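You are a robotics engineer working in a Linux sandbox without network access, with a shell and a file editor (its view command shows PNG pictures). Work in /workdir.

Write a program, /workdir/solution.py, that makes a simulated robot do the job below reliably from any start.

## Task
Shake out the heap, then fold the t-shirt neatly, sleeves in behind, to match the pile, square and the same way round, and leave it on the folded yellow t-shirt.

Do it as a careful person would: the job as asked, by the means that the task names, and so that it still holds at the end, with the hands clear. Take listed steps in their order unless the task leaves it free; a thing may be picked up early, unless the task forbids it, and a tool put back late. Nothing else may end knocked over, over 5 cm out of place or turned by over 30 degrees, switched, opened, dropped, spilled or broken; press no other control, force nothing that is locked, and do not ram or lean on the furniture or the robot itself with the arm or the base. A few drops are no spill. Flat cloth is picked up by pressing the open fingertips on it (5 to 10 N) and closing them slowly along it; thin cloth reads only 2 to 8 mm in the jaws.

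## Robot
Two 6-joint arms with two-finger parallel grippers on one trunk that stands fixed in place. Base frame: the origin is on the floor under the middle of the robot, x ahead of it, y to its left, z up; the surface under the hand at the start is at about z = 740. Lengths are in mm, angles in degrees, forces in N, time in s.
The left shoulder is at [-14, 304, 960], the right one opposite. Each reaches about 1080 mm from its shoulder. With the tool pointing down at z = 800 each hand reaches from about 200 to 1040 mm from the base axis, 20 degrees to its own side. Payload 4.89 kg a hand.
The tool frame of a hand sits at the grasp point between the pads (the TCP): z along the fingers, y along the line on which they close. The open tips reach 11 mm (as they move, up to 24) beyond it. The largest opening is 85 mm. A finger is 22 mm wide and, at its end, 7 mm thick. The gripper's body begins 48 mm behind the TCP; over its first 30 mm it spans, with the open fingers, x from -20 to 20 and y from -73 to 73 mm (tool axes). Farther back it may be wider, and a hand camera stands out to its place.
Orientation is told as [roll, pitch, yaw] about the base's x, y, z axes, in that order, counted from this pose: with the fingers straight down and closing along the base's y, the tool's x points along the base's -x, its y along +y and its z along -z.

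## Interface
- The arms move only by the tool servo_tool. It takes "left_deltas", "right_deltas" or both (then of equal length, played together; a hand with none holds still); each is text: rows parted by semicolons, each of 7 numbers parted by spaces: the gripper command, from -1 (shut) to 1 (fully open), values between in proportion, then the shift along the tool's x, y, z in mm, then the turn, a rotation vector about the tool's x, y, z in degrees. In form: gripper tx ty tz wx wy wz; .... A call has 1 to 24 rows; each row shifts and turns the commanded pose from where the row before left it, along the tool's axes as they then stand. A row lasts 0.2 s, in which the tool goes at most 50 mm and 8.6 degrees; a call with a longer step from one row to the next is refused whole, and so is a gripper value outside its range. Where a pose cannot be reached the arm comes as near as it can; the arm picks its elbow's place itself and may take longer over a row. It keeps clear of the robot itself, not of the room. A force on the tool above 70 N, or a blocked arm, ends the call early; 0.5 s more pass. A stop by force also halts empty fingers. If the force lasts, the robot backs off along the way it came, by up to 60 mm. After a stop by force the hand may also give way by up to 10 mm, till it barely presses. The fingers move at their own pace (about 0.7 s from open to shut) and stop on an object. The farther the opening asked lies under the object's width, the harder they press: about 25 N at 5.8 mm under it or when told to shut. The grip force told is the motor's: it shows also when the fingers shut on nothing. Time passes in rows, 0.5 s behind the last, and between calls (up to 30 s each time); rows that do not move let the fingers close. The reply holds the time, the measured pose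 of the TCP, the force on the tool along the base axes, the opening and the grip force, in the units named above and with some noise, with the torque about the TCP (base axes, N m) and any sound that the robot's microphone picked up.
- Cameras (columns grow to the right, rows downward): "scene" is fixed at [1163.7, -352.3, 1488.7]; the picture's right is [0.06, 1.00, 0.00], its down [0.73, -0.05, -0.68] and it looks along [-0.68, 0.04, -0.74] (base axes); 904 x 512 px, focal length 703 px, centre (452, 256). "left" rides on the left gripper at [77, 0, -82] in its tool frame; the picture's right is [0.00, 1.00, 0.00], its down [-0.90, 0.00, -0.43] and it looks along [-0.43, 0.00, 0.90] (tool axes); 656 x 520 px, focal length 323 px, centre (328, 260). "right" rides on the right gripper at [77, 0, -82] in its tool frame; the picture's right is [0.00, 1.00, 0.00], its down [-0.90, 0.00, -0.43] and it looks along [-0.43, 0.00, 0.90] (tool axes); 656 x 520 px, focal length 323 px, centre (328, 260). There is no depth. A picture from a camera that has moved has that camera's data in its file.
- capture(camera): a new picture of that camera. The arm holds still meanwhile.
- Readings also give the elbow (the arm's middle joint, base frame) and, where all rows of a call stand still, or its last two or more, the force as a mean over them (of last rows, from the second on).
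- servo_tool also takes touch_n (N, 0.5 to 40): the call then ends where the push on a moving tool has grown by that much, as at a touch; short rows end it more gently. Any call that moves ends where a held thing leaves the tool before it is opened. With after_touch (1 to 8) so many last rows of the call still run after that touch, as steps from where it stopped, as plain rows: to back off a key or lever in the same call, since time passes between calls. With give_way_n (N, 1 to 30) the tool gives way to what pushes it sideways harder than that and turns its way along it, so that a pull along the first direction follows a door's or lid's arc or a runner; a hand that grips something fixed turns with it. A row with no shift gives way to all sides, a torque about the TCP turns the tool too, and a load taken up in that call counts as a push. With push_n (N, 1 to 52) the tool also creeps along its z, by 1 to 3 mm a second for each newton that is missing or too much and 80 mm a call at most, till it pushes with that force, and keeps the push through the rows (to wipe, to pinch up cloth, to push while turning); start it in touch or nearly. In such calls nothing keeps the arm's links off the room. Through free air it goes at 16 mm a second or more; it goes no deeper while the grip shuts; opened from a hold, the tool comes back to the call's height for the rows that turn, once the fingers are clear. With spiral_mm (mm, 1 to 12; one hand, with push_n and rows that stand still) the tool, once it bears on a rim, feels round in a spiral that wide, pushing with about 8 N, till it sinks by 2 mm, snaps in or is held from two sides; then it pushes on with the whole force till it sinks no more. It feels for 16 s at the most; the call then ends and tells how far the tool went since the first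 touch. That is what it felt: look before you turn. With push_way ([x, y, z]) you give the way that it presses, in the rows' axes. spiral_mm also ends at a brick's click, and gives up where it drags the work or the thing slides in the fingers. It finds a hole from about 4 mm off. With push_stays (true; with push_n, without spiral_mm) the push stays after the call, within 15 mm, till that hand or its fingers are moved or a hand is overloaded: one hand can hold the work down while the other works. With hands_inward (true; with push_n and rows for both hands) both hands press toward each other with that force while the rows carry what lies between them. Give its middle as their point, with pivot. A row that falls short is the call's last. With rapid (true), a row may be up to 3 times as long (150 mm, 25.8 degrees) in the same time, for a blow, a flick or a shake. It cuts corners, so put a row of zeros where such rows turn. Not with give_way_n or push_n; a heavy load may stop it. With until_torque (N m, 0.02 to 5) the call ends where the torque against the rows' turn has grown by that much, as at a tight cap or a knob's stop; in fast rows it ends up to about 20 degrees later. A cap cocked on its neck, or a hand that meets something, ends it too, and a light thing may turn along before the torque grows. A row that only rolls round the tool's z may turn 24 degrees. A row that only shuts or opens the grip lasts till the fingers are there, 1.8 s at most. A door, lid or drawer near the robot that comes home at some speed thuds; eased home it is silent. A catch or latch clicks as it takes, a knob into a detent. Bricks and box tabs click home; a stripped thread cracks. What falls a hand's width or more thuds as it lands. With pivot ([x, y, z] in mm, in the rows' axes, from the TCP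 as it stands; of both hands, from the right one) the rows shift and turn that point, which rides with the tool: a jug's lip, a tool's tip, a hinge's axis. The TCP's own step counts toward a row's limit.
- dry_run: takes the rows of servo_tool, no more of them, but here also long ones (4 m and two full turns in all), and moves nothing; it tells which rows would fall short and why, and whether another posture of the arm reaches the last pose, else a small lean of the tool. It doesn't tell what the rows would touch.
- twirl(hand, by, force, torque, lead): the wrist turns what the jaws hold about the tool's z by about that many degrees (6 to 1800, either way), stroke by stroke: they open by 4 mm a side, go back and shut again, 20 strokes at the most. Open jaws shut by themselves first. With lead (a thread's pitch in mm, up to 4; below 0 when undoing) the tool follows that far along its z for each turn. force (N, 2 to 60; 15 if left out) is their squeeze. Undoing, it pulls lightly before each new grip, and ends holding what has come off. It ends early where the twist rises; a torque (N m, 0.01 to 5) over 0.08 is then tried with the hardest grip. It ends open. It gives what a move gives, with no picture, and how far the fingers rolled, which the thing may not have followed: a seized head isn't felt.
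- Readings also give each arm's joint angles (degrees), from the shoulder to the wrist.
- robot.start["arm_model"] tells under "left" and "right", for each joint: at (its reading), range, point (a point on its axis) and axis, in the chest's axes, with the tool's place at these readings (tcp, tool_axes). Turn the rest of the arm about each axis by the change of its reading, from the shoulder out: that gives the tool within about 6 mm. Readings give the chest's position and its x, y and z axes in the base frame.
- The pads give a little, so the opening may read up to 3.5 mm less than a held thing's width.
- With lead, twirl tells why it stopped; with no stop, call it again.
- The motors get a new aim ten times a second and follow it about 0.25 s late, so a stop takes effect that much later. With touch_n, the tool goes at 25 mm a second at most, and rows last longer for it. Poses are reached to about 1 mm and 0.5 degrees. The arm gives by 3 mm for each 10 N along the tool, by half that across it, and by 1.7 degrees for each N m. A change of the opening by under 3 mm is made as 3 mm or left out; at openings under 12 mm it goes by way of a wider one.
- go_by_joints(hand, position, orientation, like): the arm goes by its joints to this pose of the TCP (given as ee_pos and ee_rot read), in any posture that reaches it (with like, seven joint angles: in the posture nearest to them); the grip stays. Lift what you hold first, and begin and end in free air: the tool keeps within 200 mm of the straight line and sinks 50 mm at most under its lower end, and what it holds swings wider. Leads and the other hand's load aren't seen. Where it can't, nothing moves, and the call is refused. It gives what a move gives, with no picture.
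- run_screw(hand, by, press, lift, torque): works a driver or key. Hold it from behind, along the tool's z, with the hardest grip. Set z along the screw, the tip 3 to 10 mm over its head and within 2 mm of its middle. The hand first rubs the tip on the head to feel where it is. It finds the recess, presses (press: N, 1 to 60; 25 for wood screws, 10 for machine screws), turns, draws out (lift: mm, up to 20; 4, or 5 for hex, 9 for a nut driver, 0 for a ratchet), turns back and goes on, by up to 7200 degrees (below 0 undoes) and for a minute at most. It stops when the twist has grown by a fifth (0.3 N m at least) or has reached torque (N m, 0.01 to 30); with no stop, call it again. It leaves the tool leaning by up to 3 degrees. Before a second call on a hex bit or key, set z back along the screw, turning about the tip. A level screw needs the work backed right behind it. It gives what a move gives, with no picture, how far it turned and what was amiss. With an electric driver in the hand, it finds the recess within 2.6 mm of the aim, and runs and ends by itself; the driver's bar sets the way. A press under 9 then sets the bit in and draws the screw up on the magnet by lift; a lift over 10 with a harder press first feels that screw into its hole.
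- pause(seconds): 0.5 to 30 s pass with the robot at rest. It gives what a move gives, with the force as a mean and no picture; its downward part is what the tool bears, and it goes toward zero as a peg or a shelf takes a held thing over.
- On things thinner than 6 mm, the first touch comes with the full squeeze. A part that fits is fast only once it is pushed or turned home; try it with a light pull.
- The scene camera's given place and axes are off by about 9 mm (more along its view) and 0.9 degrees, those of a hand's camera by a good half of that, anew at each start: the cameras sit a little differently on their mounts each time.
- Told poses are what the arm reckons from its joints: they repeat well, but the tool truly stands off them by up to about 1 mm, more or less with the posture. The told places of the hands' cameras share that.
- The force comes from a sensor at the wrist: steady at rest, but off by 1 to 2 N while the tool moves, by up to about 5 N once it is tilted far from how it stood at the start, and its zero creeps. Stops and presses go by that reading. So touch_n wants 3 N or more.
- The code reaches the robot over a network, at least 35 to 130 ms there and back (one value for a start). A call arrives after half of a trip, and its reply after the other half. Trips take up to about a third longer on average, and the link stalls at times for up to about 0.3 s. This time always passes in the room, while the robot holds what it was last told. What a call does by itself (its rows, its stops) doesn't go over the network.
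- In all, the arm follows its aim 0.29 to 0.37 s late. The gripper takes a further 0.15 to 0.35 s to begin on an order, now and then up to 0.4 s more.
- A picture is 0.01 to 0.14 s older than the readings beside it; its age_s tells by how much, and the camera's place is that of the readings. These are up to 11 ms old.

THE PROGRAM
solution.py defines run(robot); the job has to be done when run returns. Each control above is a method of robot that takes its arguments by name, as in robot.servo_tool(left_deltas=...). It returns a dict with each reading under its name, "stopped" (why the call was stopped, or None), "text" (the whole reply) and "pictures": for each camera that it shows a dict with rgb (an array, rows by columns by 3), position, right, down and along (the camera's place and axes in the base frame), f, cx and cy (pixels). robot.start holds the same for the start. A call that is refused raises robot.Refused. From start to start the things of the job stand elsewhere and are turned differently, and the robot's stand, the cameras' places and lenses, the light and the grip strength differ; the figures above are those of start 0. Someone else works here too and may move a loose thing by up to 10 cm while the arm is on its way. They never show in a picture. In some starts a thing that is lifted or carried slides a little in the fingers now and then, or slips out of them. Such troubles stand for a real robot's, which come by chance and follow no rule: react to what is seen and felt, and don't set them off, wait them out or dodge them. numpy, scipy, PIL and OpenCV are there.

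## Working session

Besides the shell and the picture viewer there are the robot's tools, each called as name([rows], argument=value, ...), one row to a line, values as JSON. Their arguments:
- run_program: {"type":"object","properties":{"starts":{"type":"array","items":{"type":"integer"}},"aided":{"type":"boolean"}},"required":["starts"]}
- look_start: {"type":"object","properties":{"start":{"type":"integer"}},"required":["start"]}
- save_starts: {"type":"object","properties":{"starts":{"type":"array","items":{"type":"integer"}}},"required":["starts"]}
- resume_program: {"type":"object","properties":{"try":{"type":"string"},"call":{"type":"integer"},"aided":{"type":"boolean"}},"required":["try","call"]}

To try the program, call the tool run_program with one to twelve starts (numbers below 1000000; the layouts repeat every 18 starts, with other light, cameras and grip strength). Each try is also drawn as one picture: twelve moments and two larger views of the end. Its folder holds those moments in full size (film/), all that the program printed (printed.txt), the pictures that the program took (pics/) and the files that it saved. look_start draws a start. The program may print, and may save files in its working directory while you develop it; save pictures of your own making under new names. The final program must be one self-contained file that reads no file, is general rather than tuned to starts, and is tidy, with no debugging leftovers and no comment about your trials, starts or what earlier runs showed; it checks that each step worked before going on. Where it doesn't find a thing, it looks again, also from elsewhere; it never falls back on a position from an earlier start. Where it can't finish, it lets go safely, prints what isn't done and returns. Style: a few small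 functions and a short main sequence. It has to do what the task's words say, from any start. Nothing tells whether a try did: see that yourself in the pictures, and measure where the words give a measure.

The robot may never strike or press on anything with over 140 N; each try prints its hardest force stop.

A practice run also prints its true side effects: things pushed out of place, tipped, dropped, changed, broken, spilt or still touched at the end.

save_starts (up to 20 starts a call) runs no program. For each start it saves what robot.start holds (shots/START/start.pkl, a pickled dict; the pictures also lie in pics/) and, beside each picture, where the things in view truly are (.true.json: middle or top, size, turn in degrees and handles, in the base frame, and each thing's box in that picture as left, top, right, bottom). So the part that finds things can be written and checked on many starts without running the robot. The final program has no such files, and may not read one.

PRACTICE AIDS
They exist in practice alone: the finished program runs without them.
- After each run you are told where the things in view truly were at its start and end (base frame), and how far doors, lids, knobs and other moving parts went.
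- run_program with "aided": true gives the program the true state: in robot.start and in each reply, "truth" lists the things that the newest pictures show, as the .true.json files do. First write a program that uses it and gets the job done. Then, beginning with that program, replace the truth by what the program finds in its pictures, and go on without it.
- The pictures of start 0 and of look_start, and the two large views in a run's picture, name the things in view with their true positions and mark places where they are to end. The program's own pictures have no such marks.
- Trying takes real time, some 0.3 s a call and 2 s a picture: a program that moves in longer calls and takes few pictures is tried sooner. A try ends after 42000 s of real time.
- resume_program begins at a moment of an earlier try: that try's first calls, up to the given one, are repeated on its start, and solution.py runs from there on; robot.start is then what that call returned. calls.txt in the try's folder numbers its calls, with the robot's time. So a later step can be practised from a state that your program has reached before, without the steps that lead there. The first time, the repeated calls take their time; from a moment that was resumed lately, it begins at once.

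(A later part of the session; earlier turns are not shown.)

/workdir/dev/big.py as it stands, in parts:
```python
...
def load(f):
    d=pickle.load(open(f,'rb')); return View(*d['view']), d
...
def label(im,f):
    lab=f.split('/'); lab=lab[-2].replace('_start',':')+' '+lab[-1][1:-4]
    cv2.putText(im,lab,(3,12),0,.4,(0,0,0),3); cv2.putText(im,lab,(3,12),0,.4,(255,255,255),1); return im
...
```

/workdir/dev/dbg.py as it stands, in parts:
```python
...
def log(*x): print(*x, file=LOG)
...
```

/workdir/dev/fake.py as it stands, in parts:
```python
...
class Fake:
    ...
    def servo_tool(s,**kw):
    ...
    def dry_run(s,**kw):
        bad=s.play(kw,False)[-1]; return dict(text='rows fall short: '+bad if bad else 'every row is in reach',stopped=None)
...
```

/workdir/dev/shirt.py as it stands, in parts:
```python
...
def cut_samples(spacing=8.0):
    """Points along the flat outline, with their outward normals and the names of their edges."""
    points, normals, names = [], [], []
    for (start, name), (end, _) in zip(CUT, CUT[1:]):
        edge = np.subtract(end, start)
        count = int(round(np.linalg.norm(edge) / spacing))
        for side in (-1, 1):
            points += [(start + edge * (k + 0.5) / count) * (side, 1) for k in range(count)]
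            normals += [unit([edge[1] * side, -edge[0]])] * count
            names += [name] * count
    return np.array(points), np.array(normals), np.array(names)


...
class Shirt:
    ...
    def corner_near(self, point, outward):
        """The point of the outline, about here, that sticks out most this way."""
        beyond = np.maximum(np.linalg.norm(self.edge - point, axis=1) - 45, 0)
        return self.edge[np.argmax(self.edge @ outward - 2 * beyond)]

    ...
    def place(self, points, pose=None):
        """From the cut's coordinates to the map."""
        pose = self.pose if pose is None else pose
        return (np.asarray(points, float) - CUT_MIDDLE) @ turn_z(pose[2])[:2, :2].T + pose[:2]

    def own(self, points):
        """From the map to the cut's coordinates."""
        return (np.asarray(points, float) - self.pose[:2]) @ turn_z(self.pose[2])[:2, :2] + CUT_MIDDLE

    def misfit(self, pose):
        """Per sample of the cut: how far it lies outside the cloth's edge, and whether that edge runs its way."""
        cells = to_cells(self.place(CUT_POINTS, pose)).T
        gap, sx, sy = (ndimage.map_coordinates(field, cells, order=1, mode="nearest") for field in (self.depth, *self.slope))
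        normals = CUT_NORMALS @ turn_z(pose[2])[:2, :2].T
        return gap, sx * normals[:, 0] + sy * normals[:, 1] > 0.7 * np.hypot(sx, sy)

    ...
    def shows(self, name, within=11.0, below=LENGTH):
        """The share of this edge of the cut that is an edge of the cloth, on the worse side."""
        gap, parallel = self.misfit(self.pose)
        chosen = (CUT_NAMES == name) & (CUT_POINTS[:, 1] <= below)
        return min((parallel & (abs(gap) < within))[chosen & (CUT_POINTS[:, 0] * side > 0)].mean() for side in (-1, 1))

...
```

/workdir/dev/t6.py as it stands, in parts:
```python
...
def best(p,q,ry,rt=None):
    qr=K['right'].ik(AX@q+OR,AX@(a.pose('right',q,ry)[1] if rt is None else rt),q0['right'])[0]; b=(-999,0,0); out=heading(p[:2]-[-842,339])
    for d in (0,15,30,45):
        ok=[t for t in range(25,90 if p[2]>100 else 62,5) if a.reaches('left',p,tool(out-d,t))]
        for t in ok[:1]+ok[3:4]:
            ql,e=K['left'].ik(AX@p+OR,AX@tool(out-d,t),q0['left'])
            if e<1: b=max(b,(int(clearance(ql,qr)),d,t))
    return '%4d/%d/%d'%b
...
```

```bash
cd /workdir && mkdir -p src && cp dev/core.py dev/core_old.py && cat > src/a_core.py <<'EOF'
"""Shake out the t-shirt, fold it like those on the pile and lay it on top of them."""
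import cv2
import numpy as np
from scipy import ndimage
from scipy.optimize import least_squares
from scipy.spatial.transform import Rotation


class Trouble(Exception):
    """A step did not work."""


class Missed(Trouble):
    """A pinch came up empty; the cloth lies much as it did."""


# ---------------------------------------------------------------- geometry
UP = np.array([0.0, 0.0, 1.0])
DOWN = np.diag([-1.0, 1.0, -1.0])


def unit(v):
    v = np.asarray(v, float)
    return v / max(np.linalg.norm(v), 1e-9)


def heading(v):
    return float(np.degrees(np.arctan2(v[1], v[0])))


def way(angle):
    return np.array([np.cos(np.radians(angle)), np.sin(np.radians(angle))])


def wrap(angle, period=360.0):
    return (angle + period / 2) % period - period / 2


def at(xy, z):
    return np.array([xy[0], xy[1], z], float)


def turn_z(angle):
    return Rotation.from_euler("z", angle, degrees=True).as_matrix()


def swing(tilt, toward):
    """The turn that swings what points down toward this heading."""
    return Rotation.from_rotvec(tilt * at(way(toward - 90), 0), degrees=True).as_matrix()


def tool(yaw, tilt=0.0, toward=None):
    """Fingers down and turned by yaw, then their tips swung by tilt toward a heading."""
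    return swing(tilt, yaw if toward is None else toward) @ turn_z(yaw) @ DOWN


def yaw_of(rotation):
    return wrap(heading(rotation[:, 1]) - 90)


def spin_between(start, end):
    """The turn from one rotation of the tool to another, the way round that the wrist can go."""
    spin = Rotation.from_matrix(start.T @ end).as_rotvec(degrees=True)
    change = yaw_of(end) - yaw_of(start)
    return spin - 360 * unit(spin) if abs(change) > 120 and change * (start @ spin)[2] < 0 else spin


def extent(points, axis, band, step=10.0):
    """The usual least and greatest coordinate of an outline along one axis, over a band of the other."""
    cuts = [points[abs(points[:, 1 - axis] - c) <= step / 2, axis] for c in np.arange(band[0], band[1] + 1, step)]
    ends = [(cut.min(), cut.max()) for cut in cuts if len(cut)]
    return np.median(ends, axis=0) if ends else np.zeros(2)


# ---------------------------------------------------------------- the robot
HANDS = ("left", "right")
OPEN, SHUT = 85.0, 0.0
ARM_BASE = {"left": (60.0, 420.0, 0.0), "right": (60.0, -420.0, 0.0)}
ARM_SPAN = {"left": 798.0, "right": 750.0}
WRIST_SIDE = {"left": 127.0, "right": -127.0}
WRIST_OUT, WRIST_DROP = 100.0, 242.0
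SURFACE = 740.0


def tip_reach(opening):
    """How far the fingertips stand beyond the TCP at this opening."""
    return 57.15 * np.sqrt(1 - ((opening / 2 - 5.1) / 57.15) ** 2) - 32.6


def as_text(rows):
    return "; ".join(" ".join("%.3f" % x for x in row) for row in rows)


class View:
    """A picture with its camera's pose."""

    def __init__(self, rgb, origin, axes, f, centre):
        self.rgb, self.origin, self.axes, self.f, self.centre = rgb, origin, axes, f, centre

    def project(self, points):
        local = (np.asarray(points, float) - self.origin) @ self.axes
        return self.centre + self.f * local[..., :2] / np.maximum(local[..., 2:], 1.0)

    def sample(self, image, grid, z, outside=0.0):
        """The values that an image of this view has on a grid of places at height z."""
        pixels = self.project(np.dstack([grid, np.full(grid.shape[:2], z)])).astype(np.float32)
        return cv2.remap(image.astype(np.float32), pixels[..., 0], pixels[..., 1], cv2.INTER_LINEAR, borderValue=outside)


class Arms:
    """The robot in the table's frame: x from its near edge inward, y to the left, z up from its top."""

    def __init__(self, robot):
        self.robot, self.state = robot, dict(robot.start)
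        self.origin, self.axes = SURFACE * UP, np.eye(3)
        self.opening = {h: OPEN for h in HANDS}
        self.lens_shift = np.zeros(3)  # the right camera's offset from its given place, in its own axes
        self.wide = True               # whether the left wrist keeps wide of the right shoulder

    def local(self, point):
        return (np.asarray(point, float) - self.origin) @ self.axes

    def pos(self, hand):
        return self.local(self.state[hand + "_ee_pos"])

    def rot(self, hand):
        return self.axes.T @ Rotation.from_euler("xyz", self.state[hand + "_ee_rot"], degrees=True).as_matrix() @ DOWN

    def yaw(self, hand):
        return yaw_of(self.rot(hand))

    def width(self, hand):
        return float(self.state[hand + "_grip_width"])

    def base(self, hand):
        return self.local(np.add(self.robot.start["chest position"], ARM_BASE[hand]))

    def look(self):
        picture = self.robot.capture(camera="right")["pictures"]["right"]
        axes = self.axes.T @ np.array([picture["right"], picture["down"], picture["along"]], float).T
        return View(picture["rgb"], self.local(picture["position"]) + axes @ self.lens_shift, axes,
                    picture["f"], np.array([picture["cx"], picture["cy"]]) - 0.5)

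    def rows(self, stops, step):
        """The rows of straight legs. A stop maps a hand to (position, rotation, opening), where None keeps what was;
        it may also give its own "step" in mm a row, or its least number of "rows"."""
        hands = [h for h in HANDS if any(h in stop for stop in stops)]
        now = {h: (self.pos(h), self.rot(h), self.opening[h]) for h in hands}
        rows = {h: [] for h in hands}
        for stop in stops:
            goal = {h: [old if new is None else new for new, old in zip((*stop.get(h, ()), None, None, None), now[h])]
                    for h in hands}
            shift = {h: goal[h][0] - now[h][0] for h in hands}
            spin = {h: spin_between(now[h][1], goal[h][1]) for h in hands}
            pace = stop.get("step", step)
            need = max(max(np.linalg.norm(shift[h]) / pace, np.linalg.norm(spin[h]) / max(8.0, pace / 6.0)) for h in hands)
            count = max(stop.get("rows", 1), int(np.ceil(need)))
            for h in hands:
                command = np.clip(2 * goal[h][2] / OPEN - 1, -1, 1)
                for k in range(count):
                    axes = now[h][1] @ Rotation.from_rotvec(spin[h] * k / count, degrees=True).as_matrix()
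                    rows[h].append((command, *(shift[h] @ axes / count), *(spin[h] / count)))
            now = goal
        return {h: np.array(rows[h]) for h in hands}

    def go(self, *stops, step=45.0, **options):
        """Play the legs; tells why the robot stopped early, if it did."""
        rows = self.rows(stops, step)
        every = np.vstack(list(rows.values()))
        if np.linalg.norm(every[:, 1:4], axis=1).max() > 49.9 or np.linalg.norm(every[:, 4:], axis=1).max() > 8.5:
            options["rapid"] = True
        for first in range(0, len(every) // len(rows), 24):
            part = {h: r[first:first + 24] for h, r in rows.items()}
            try:
                self.state.update(self.robot.servo_tool(**{h + "_deltas": as_text(r) for h, r in part.items()}, **options))
            except self.robot.Refused as refusal:
                return str(refusal)
            self.opening.update({h: (r[-1, 0] + 1) * OPEN / 2 for h, r in part.items()})
            if self.state["stopped"]:
                return self.state["stopped"]
            if "out of reach" in self.state["text"]:
                return "a pose was out of reach"
        return None

    def must(self, *stops, **options):
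        reason = self.go(*stops, **options)
        if reason:
            raise Trouble(reason)

    def can(self, *stops):
        """Would the arms get through these legs?"""
        rows = self.rows([{h: stop[h] for h in HANDS if h in stop} for stop in stops], 140.0)
        return "fall short" not in self.robot.dry_run(**{h + "_deltas": as_text(r[:24]) for h, r in rows.items()})["text"]

    def reaches(self, hand, point, rotation):
        """Is this pose within the arm's length?"""
        wrist = point - WRIST_DROP * rotation[:, 2] - self.base(hand)
        aside = np.arcsin(np.clip(WRIST_SIDE[hand] / np.linalg.norm(wrist[:2]), -1, 1))
        ahead = way(heading(wrist) + np.degrees(aside))
        link = WRIST_OUT * unit([-rotation[2, 2], rotation[:2, 2] @ ahead])
        return np.hypot(wrist[:2] @ ahead - link[0], wrist[2] - link[1]) <= ARM_SPAN[hand]

    def toward(self, hand, point):
        """The heading in which the fingers lean."""
        outward = heading(np.asarray(point)[:2] - self.base(hand)[:2])
        return outward - (np.interp(point[1], (-150, 0, 150), (30, 24, 0)) if hand == "left" and self.wide else 0)

    def lean(self, hand, point, yaw=None):
        """The least tilt of the fingers with which the arm reaches this point."""
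        toward = self.toward(hand, point)
        radius = np.linalg.norm(point[:2] - self.base(hand)[:2])
        least = np.interp(point[1], (-30, 100), (42, 24)) if hand == "left" else np.interp(radius, (280, 370), (-20, 0))
        most = np.interp(point[2], (20, 400), (54, 80))
        return next((tilt for tilt in np.arange(least, most, 2.0)
                     if self.reaches(hand, point, tool(toward if yaw is None else yaw, tilt, toward))), most)

    def pose(self, hand, point, yaw=None):
        toward = self.toward(hand, point)
        return point, tool(toward if yaw is None else yaw, self.lean(hand, point, yaw), toward)


# ---------------------------------------------------------------- seeing, on a map of the table
CELL = 2.0
MAP_CORNER = np.array([-80.0, -340.0])
MAP_POINTS = MAP_CORNER + CELL * np.stack(np.meshgrid(np.arange(385), np.arange(520), indexing="ij"), -1)


def to_cells(points):
    return (np.asarray(points, float) - MAP_CORNER) / CELL


def from_cells(cells):
    return np.asarray(cells, float) * CELL + MAP_CORNER


def colour_maps(view, z=4.0):
    """Map masks, at height z, of the yellow cloth, its teal print and the green board; the table counts as white."""
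    image = cv2.GaussianBlur(view.rgb.astype(np.float32), (0, 0), 0.7) + 1
    light = image.min(-1)
    r, g, b = np.moveaxis(image / image[light >= np.percentile(light, 70)].mean(0), -1, 0)
    yellow = (b < 0.68 * g) & (g > 0.62 * r) & (g < 0.97 * r) & (r > 0.15)
    teal = (r < 0.79 * g) & (b > 0.70 * g) & (g > 0.25)
    green = (r < 0.92 * g) & (b > 0.80 * g) & (b < 1.03 * g) & (g > 0.22) & (g < 0.65)
    yellow, teal, green = (view.sample(mask, MAP_POINTS, z) > 0.5 for mask in (yellow, teal, green))
    cloth = ndimage.binary_closing(yellow | teal & ndimage.binary_closing(yellow, iterations=8), iterations=2)
    cloth = ndimage.binary_fill_holes(ndimage.binary_opening(cloth, iterations=2))
    return cloth, cloth & teal, ndimage.binary_opening(green & ~cloth, iterations=2)


def fill(polygon):
    mask = np.zeros(MAP_POINTS.shape[:2], np.uint8)
    cv2.fillPoly(mask, [np.round(to_cells(polygon)[:, ::-1]).astype(np.int32)], 1)
    return mask > 0


def area(mask):
    return mask.sum() * CELL ** 2


def middle_of(mask):
    return MAP_POINTS[mask].mean(0)


def distance_from(mask):
    return CELL * ndimage.distance_transform_edt(~mask)


def blobs(mask, least_area):
    """The connected parts of a map mask, largest first."""
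    labels = ndimage.label(mask)[0]
    sizes = np.bincount(labels.ravel())[1:] * CELL ** 2
    return [labels == k + 1 for k in np.argsort(-sizes) if sizes[k] >= least_area]


def outline(mask):
    contour = max(cv2.findContours(mask.astype(np.uint8), cv2.RETR_EXTERNAL, cv2.CHAIN_APPROX_NONE)[0], key=len)
    return from_cells(contour[:, 0, ::-1])


class Stack:
    """Folded cloth from above, as a rectangle: u runs across it and v toward the collar, from its centre."""

    def __init__(self, mask, printed, collar):
        self.mask, self.printed, edge = mask, printed & mask, outline(mask)
        angle = cv2.minAreaRect(edge.astype(np.float32))[2]
        self.ahead = way(heading(collar) + wrap(angle - heading(collar), 90))
        self.axes = np.array([(self.ahead[1], -self.ahead[0]), self.ahead])
        own = (edge - middle_of(mask)) @ self.axes.T
        limits = np.array([extent(own, 0, (-80, 70)), (extent(own, 1, (-60, 60))[0], own[:, 1].max())])
        self.centre, self.size = middle_of(mask) + limits.mean(1) @ self.axes, np.ptp(limits, axis=1)
        self.edge = self.own(edge)

    def place(self, points):
        return self.centre + np.asarray(points) @ self.axes

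    def own(self, points):
        return (points - self.centre) @ self.axes.T

    def sticks_out(self):
        return (abs(self.edge) - self.size / 2).max()
EOF
cat > src/b_shirt.py <<'EOF'


# ---------------------------------------------------------------- the shirt's cut
# Half of its outline when flat: u across from the middle, v up from the hem; each edge has a name.
CUT = [((0, 0), "hem"), ((155, 0), "side"), ((159, 256), "sleeve"), ((195, 245), "sleeve"), ((243, 325), "arm"),
       ((132, 386), "top"), ((52, 425), "top"), ((30, 415), "top"), ((0, 411), None)]
HALF_BODY, LENGTH = 158.0, 425.0


def cut_samples(spacing=8.0):
    """Points along the flat outline, with their outward normals and the names of their edges."""
    points, normals, names = [], [], []
    for (start, name), (end, _) in zip(CUT, CUT[1:]):
        edge = np.subtract(end, start)
        count = int(round(np.linalg.norm(edge) / spacing))
        for side in (-1, 1):
            points += [(start + edge * (k + 0.5) / count) * (side, 1) for k in range(count)]
            normals += [unit([edge[1] * side, -edge[0]])] * count
            names += [name] * count
    return np.array(points), np.array(normals), np.array(names)


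CUT_POINTS, CUT_NORMALS, CUT_NAMES = cut_samples()
CUT_WEIGHTS = np.array([{"sleeve": 0.4, "arm": 0.6, "top": 1.5}.get(name, 1.0) for name in CUT_NAMES])
CUT_POLYGON = np.array([p for p, _ in CUT] + [(-u, v) for (u, v), _ in CUT[-2:0:-1]], float)
CUT_MIDDLE = np.array([0.0, 220.0])


class Shirt:
    """The cloth on the map, with the flat cut laid over it where their edges agree best."""

    def __init__(self, mask, printed):
        self.mask, self.printed, self.edge = mask, printed & mask, outline(mask)
        self.area, self.middle, self.front_up = area(mask), middle_of(mask), bool(area(self.printed) > 250)
        self.depth = cv2.GaussianBlur(distance_from(mask) - distance_from(~mask), (0, 0), 1.5)
        self.slope = np.gradient(self.depth, CELL)
        self.pose = max((self.refine(pose) for pose in self.guesses()), key=self.merit)
        own = self.own(self.edge)
        self.neckline = own[(abs(own[:, 0]) < 72) & (own[:, 1] > CUT_MIDDLE[1])]

    @property
    def up(self):
        return way(self.pose[2] + 90)

    def place(self, points, pose=None):
        """From the cut's coordinates to the map."""
        pose = self.pose if pose is None else pose
        return (np.asarray(points, float) - CUT_MIDDLE) @ turn_z(pose[2])[:2, :2].T + pose[:2]

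    def own(self, points):
        """From the map to the cut's coordinates."""
        return (np.asarray(points, float) - self.pose[:2]) @ turn_z(self.pose[2])[:2, :2] + CUT_MIDDLE

    def guesses(self, coarse=3, reach=55):
        """The few poses of the cut that match a coarse map best."""
        size = CELL * coarse
        cells = cv2.blur(self.mask.astype(np.float32), (coarse, coarse))[::coarse, ::coarse]
        kernel = np.zeros((2 * reach + 1,) * 2, np.float32)
        for sign in (-1, 1):
            spots = np.round((CUT_POINTS - CUT_MIDDLE + sign * 7 * CUT_NORMALS) / size).astype(int) + reach
            np.add.at(kernel, tuple(spots.T), -sign * CUT_WEIGHTS)
        inside = np.round((CUT_POLYGON - CUT_MIDDLE) / size + reach).astype(np.int32)[:, ::-1]
        kernel = cv2.GaussianBlur(kernel, (0, 0), 0.9) + cv2.fillPoly(np.zeros_like(kernel), [inside], 0.025)
        found = []
        for angle in range(0, 360, 5):
            turned = cv2.warpAffine(kernel, cv2.getRotationMatrix2D((reach, reach), angle, 1.0), kernel.shape)
            _, score, _, (col, row) = cv2.minMaxLoc(cv2.filter2D(cells, -1, turned, borderType=cv2.BORDER_CONSTANT))
            found.append((score, (*from_cells([row * coarse, col * coarse]), angle)))
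        peaks = [f for k, f in enumerate(found) if f[0] >= max(found[k - 1][0], found[(k + 1) % len(found)][0])]
        return [np.array(pose, float) for _, pose in sorted(peaks, reverse=True)[:5]]

    def misfit(self, pose):
        """Per sample of the cut: how far it lies outside the cloth's edge, and whether that edge runs its way."""
        gap, sx, sy = (values_at(field, self.place(CUT_POINTS, pose)) for field in (self.depth, *self.slope))
        normals = CUT_NORMALS @ turn_z(pose[2])[:2, :2].T
        return gap, sx * normals[:, 0] + sy * normals[:, 1] > 0.7 * np.hypot(sx, sy)

    def refine(self, pose):
        gap, parallel = self.misfit(pose)
        weights = CUT_WEIGHTS * (parallel & (abs(gap) < 25))
        return least_squares(lambda p: np.r_[weights * self.misfit(p)[0], 0.05 * (p - pose)], pose,
                             loss="cauchy", f_scale=5.0, max_nfev=12).x

    def merit(self, pose):
        gap, parallel = self.misfit(pose)
        stray = area(self.mask & ~fill(self.place(CUT_POLYGON, pose)))
        return (CUT_WEIGHTS * parallel * np.exp(-(gap / 9) ** 2)).sum() - stray / 1000

    def follow(self, marks, now, guess):
        """Move the cut till these points of it lie on the cloth's edge again; guess is a shift, perhaps with a turn."""
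        def moved(change):
            return self.pose + np.pad(change, (0, 3 - len(change)))
        self.pose = moved(least_squares(lambda change: values_at(now.depth, self.place(marks, moved(change))), guess,
                                        loss="soft_l1", f_scale=3.0).x)

    def shows(self, name, within=11.0):
        """The share of this edge of the cut that is an edge of the cloth, on the worse side."""
        gap, parallel = self.misfit(self.pose)
        agrees = parallel & (abs(gap) < within)
        return min(agrees[(CUT_NAMES == name) & (CUT_POINTS[:, 0] * side > 0)].mean() for side in (-1, 1))

    def shows_hem(self):
        return self.area > 85000 and self.shows("hem", 16) >= 0.4 and self.shows("side", 16) >= 0.3

    def shows_neck(self):
        return self.area > 75000 and self.shows("top") >= 0.55

    def lies_flat(self):
        own = self.own(self.edge)
        return (self.area > 118000 and self.shows("top") >= 0.5 and np.ptp(extent(own, 1, (-25, 25))) > LENGTH - 42
                and np.ptp(extent(own, 0, (130, 220))) > 2 * HALF_BODY - 25)

    def farthest(self, point):
        return self.edge[np.argmax(np.linalg.norm(self.edge - point, axis=1))]

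    def corner_near(self, point, outward):
        """The point of the outline, about here, that sticks out most this way."""
        beyond = np.maximum(np.linalg.norm(self.edge - point, axis=1) - 45, 0)
        return self.edge[np.argmax(self.edge @ outward - 2 * beyond)]

    def inward(self, tip):
        return unit(middle_of(self.mask & (np.linalg.norm(MAP_POINTS - tip, axis=-1) < 35)) - tip)

    def hem_corners(self):
        return [self.corner_near(p, unit(p - self.place((0, HALF_BODY)))) for p in self.place([(-HALF_BODY, 0), (HALF_BODY, 0)])]

    def sleeve_tips(self):
        return [self.corner_near(self.place((side * 225, 320)), side * way(self.pose[2])) for side in (-1, 1)]
EOF
python3 - <<'EOF'
p='/workdir/src/a_core.py'; s=open(p).read()
s=s.replace('''def colour_maps(view''','''def values_at(field, points):
    return ndimage.map_coordinates(field, to_cells(points).T, order=1, mode="nearest")


def colour_maps(view''')
open(p,'w').write(s)
EOF
cat > src/c_look.py <<'EOF'


# ---------------------------------------------------------------- looking around
FAST = 100.0
PARK = (np.array([-130.0, 200.0, 260.0]), tool(-10, 25), OPEN)


def look_down(a, centre, height, yaw=None):
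    """A picture by the right hand from straight above this place, with the left hand out of the way."""
    yaw = yaw or np.copysign(90.0, a.yaw("right"))
    spot, rotation = np.asarray(centre) + 62 * way(yaw), tool(yaw, -11)
    while not a.reaches("right", at(spot, height), rotation):
        spot, height = spot - 3 * unit(spot - a.base("right")[:2]), max(height - 10, 320)
    rise = {h: (a.pos(h) + UP * max(0, 110 - a.pos(h)[2]),) for h in HANDS}
    a.must({**rise, "step": 50}, {"right": (at(spot, height), rotation, OPEN), "left": PARK}, step=FAST)
    return a.look()


def feel(a, xy, start, lowest):
    """The height at which the right hand's fingertips touch something here."""
    rotation = a.pose("right", at(xy, start + 40), a.yaw("right"))[1]
    behind = 6 * np.hypot(*rotation[2, :2]) * UP - tip_reach(SHUT) * rotation[:, 2]
    a.must({"right": (at(xy, start + 60) + behind, rotation, SHUT), "step": FAST}, {"right": (at(xy, start) + behind,), "step": 30})
    if not a.go({"right": (at(xy, lowest) + behind,)}, step=5, touch_n=4):
        raise Trouble("the fingers felt no surface")
    level = (a.pos("right") - behind)[2]
    a.must({"right": (at(xy, start + 60) + behind, None, OPEN)})
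    return level


def table_edge(view, angles, offsets, blur):
    """The line beyond which the view turns light: the length of it that shows, its normal's heading, its distance."""
    shade = np.log(cv2.GaussianBlur(view.rgb.min(-1).astype(np.float32), (0, 0), 1.0) + 10)
    along, found = np.arange(-700, 700, 10.0), []
    for angle in angles:
        grid = offsets[:, None, None] * way(angle) + along[:, None] * way(angle + 90)
        near, far = (view.sample(shade, grid + side * blur * way(angle), 0, np.nan) for side in (-1, 1))
        length = 10 * np.clip(np.nan_to_num(far - near) / 0.3, -1, 1).sum(1)
        found.append((length.max(), angle, offsets[length.argmax()]))
    return max(found)


def set_frame(a, angle, offset):
    corner = a.origin + a.axes @ at(offset * way(angle), 0)
    a.axes = a.axes @ turn_z(angle)
    a.origin = a.axes @ (corner @ a.axes * (1, 0, 1))


def centre_lens(a, centre):
    """Two pictures from one place, half a turn apart, show how far the camera is off on its mount."""
    views = [look_down(a, centre, 420, yaw) for yaw in (-90, 90)]
    near = np.linalg.norm(MAP_POINTS - centre, axis=-1) < 200
    parts = [blobs(colour_maps(view, 20)[0] & near, 3000) for view in views]
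    if all(parts):
        error = (middle_of(parts[1][0]) - middle_of(parts[0][0])) / 2
        if np.linalg.norm(error) < 20:
            a.lens_shift = a.lens_shift - at(error, 0) @ views[1].axes


def find_table(a):
    """Lay the frame along the table's near edge and on its top."""
    for yaw in (0, -45, 45):
        a.must({"right": (at(a.pos("right"), max(a.pos("right")[2], 340)), tool(yaw))})
        length, angle, offset = table_edge(a.look(), np.arange(-80, 80, 1.0), np.arange(300, 800, 4.0), 6)
        if length > 200:
            break
    else:
        raise Trouble("the table's edge is not in view")
    set_frame(a, angle, offset)
    parts = blobs(colour_maps(a.look(), 20)[0], 3000)
    centre_lens(a, min(map(middle_of, parts), key=lambda p: abs(p[1]), default=np.array([220.0, 0.0])))
    view = a.look()
    cloth, _, board = colour_maps(view)
    bare = MAP_POINTS[(distance_from(cloth | board) > 70) & (MAP_POINTS[..., 0] > 150)]
    set_frame(a, *table_edge(view, np.arange(-3, 3, 0.1), np.arange(-30, 30, 1.0), 1)[1:])
    a.origin = a.origin + UP * feel(a, bare[np.argmin(np.linalg.norm(bare - (300, 0), axis=1))], 30, -30)


def see_pile(a, places, top):
    """The folded cloth on the green board; its collar lies opposite the print."""
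    places = [np.array(place, float) for place in places]
    for _ in range(len(places) + 3):
        cloth, printed, board = colour_maps(look_down(a, places[0], 400, -90), top)
        parts = [part for part in blobs(cloth, 8000) if area(board & (distance_from(part) < 20)) > 1500]
        if not parts:
            places = places[1:] + places[:1]
        elif np.linalg.norm(middle_of(parts[0]) - places[0]) > 30:
            places.insert(0, middle_of(parts[0]))
        else:
            printed &= parts[0]
            pile = Stack(parts[0], printed, middle_of(parts[0]) - middle_of(printed) if printed.any() else (1, 0))
            pile.top = top
            return pile
    raise Trouble("the pile is not in view")


def find_pile(a):
    pile = see_pile(a, PILE_SEARCH, 40)
    return see_pile(a, [pile.centre], feel(a, pile.centre, 110, 0))


PILE_SEARCH = [(220, 300), (220, 450), (380, 200), (250, -100)]


def see_shirt(a, pile, centre=(300, -25), height=480):
    """The cloth that lies on the table beside the pile."""
    for place, z in ((centre, height), ((200, 100), 480), ((400, -150), 480)):
        cloth, printed, _ = colour_maps(look_down(a, place, z))
        parts = blobs(cloth & beside(pile), 3000)
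        if parts:
            return Shirt(parts[0], printed)
    raise Trouble("the t-shirt is not on the table")


def beside(pile):
    """The map without the pile and what it hides."""
    return (distance_from(pile.mask) > 16) & (MAP_POINTS[..., 1] < pile.centre[1] - 70)
EOF
cat > /tmp/s.py <<'EOF'
import sys,glob,pickle,time
exec(open('/workdir/src/a_core.py').read()+open('/workdir/src/b_shirt.py').read()+open('/workdir/src/c_look.py').read())
np.set_printoptions(precision=1,suppress=True,linewidth=200)
class R:
    def __init__(s,st): s.start=st
    def capture(s,camera): return s.start
t=time.time()
for s in range(18):
    a=Arms(R(pickle.load(open(f'shots/{s}/start.pkl','rb')))); v=a.look()
    e=table_edge(v,np.arange(-80,80,1.),np.arange(300,800,4.),6); e2=table_edge(v,np.r_[np.arange(-80,-50,1.),np.arange(-40,80,1.)],np.arange(300,800,4.),6); set_frame(a,*e[1:])
    print(s,np.array(e),np.array(e2),[middle_of(p) for p in blobs(colour_maps(a.look(),20)[0],3000)])
print(time.time()-t)
for s in range(8):
    for pat in ('01_survey','04_look'):
        d=pickle.load(open(glob.glob(f'runs/014_start{s}/k*{pat}.pkl')[0],'rb')); v=View(*d['view']); print(np.array(table_edge(v,np.arange(-3,3,.1),np.arange(-30,30,1.),1)),end=' ')
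    d=pickle.load(open(glob.glob(f'runs/014_start{s}/k*02_pile.pkl')[0],'rb')); v=View(*d['view']); c,p,b=colour_maps(v,51); o,ax=d['frame']
    parts=blobs(c,8000); T=[t for t in d['truth'] if t['name']=='yellow pile'][0]; st=Stack(parts[0],p,middle_of(parts[0])-middle_of(p&parts[0]))
    print([area(b&(distance_from(q)<20)) for q in parts],st.centre-((T['top']-o)@ax)[:2],round(wrap(heading(st.ahead)-T['yaw']-135,180),1),st.size,round(st.sticks_out()),area(st.printed),st.own(middle_of(st.printed)))
EOF
python3 /tmp/s.py
```

```text
0 [647.5 -46.  572. ] [208.4 -51.  532. ] [array([210.2,  46.4]), array([269.8, 390.7]), array([ 99.7, 350.2]), array([ 90.3, 463. ])]
1 [951.9 -45.  584. ] [264.8 -53.  608. ] [array([260.5, 394.2]), array([206.6,  36.8])]
2 [479.8 -45.  588. ] [175.8 -51.  556. ] [array([217.4,  47.6]), array([174.8, 339.5]), array([177.6, 456.4])]
3 [752.3 -45.  588. ] [260.6 -37.  776. ] [array([265.5, 384.7]), array([205.7,  29.5])]
4 [688.2 -45.  588. ] [196.2 -53.  732. ] [array([217.4,  52.9]), array([187.3, 320.3]), array([135.9, 437.7])]
5 [621.8 -45.  576. ] [287.8 -58.  692. ] [array([207.3,  28.9]), array([133.5, 440.5]), array([302.9, 367.8]), array([144.1, 325.1])]
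6 [817.3 -45.  588. ] [218.6 -64.  796. ] [array([203.6,  31. ]), array([299.8, 403.7])]
7 [724. -45. 588.] [230.5 -63.  796. ] [array([199.7,  33.4]), array([302.3, 367.2]), array([136.9, 369. ]), array([158.4, 484.3])]
8 [721.8 -45.  580. ] [238.8 -64.  712. ] [array([201.7,  20.8]), array([111.6, 346.8])]
9 [940. -45. 584.] [256.5 -59.  588. ] [array([203. ,  27.2]), array([240. , 401.7])]
10 [929.2 -45.  576. ] [220.4 -54.  644. ] [array([207.7,  29.9]), array([267.7, 407.4])]
11 [999.6 -46.  580. ] [268.3 -55.  608. ] [array([225.2,  61. ]), array([262.9, 408.4])]
12 [656.6 -46.  580. ] [219.1 -51.  540. ] [array([208. ,  38.6]), array([318.8, 410.2])]
13 [771. -45. 592.] [223.7 -59.  796. ] [array([211.6,  48.1]), array([108.1, 365.8]), array([264.7, 362.2]), array([120.6, 471.3])]
14 [929.7 -45.  576. ] [356.8 -52.  584. ] [array([248.2, 443.9]), array([212.7,  37.9])]
15 [849.6 -45.  576. ] [194. -51. 508.] [array([206.,  32.]), array([295.4, 404.6])]
16 [996.5 -45.  584. ] [333.6 -60.  784. ] [array([202.8,  22.8]), array([235.2, 349.2])]
17 [855.4 -45.  580. ] [305.5 -53.  600. ] [array([271.7, 426.5]), array([206.2,  36.3])]
8.685742855072021
[552.1   0.  -12. ] [510.1  -0.1 -12. ] [np.float64(12032.0)] [-12.2  -7.6] 1.5 [176.5 213.8] 3 1028.0 [ -0.4 -45.4]
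[419.1   0.2  -9. ] [437.2   0.3 -10. ] [np.float64(11956.0)] [-5.5 -2.6] 1.8 [176.6 214.2] 3 984.0 [ -0.6 -44.6]
[359.2  -0.5   0. ] [408.4  -0.5   2. ] [np.float64(11040.0)] [ -6.  -11.3] 0.7 [172.2 209.9] 3 964.0 [ -0.5 -43.7]
[437.2  -0.6  -4. ] [455.9  -0.6  -2. ] [np.float64(9508.0)] [-4.1 -3.5] 0.7 [174.9 212.2] 4 1056.0 [  0.2 -46.8]
[528.9   0.   -5. ] [563.8   0.   -4. ] [np.float64(11840.0)] [-4.8 -4.9] 1.1 [175.8 212.7] 2 1024.0 [ -0.4 -45.3]
[505.5   0.3 -10. ] [548.9   0.4 -11. ] [np.float64(12940.0)] [ -7.3 -10.6] 1.1 [177.  215.5] 3 1040.0 [  0.  -45.3]
[437.    0.3   1. ] [462.9   0.3   1. ] [np.float64(8752.0)] [-2.9 -3.5] -0.4 [176.  212.5] 4 952.0 [  0.7 -45. ]
[449.3  -0.3  -7. ] [460.8  -0.3  -5. ] [np.float64(9876.0)] [-7.9 -0.6] 0.1 [174.9 211.3] 3 1000.0 [  0.8 -45.9]
```

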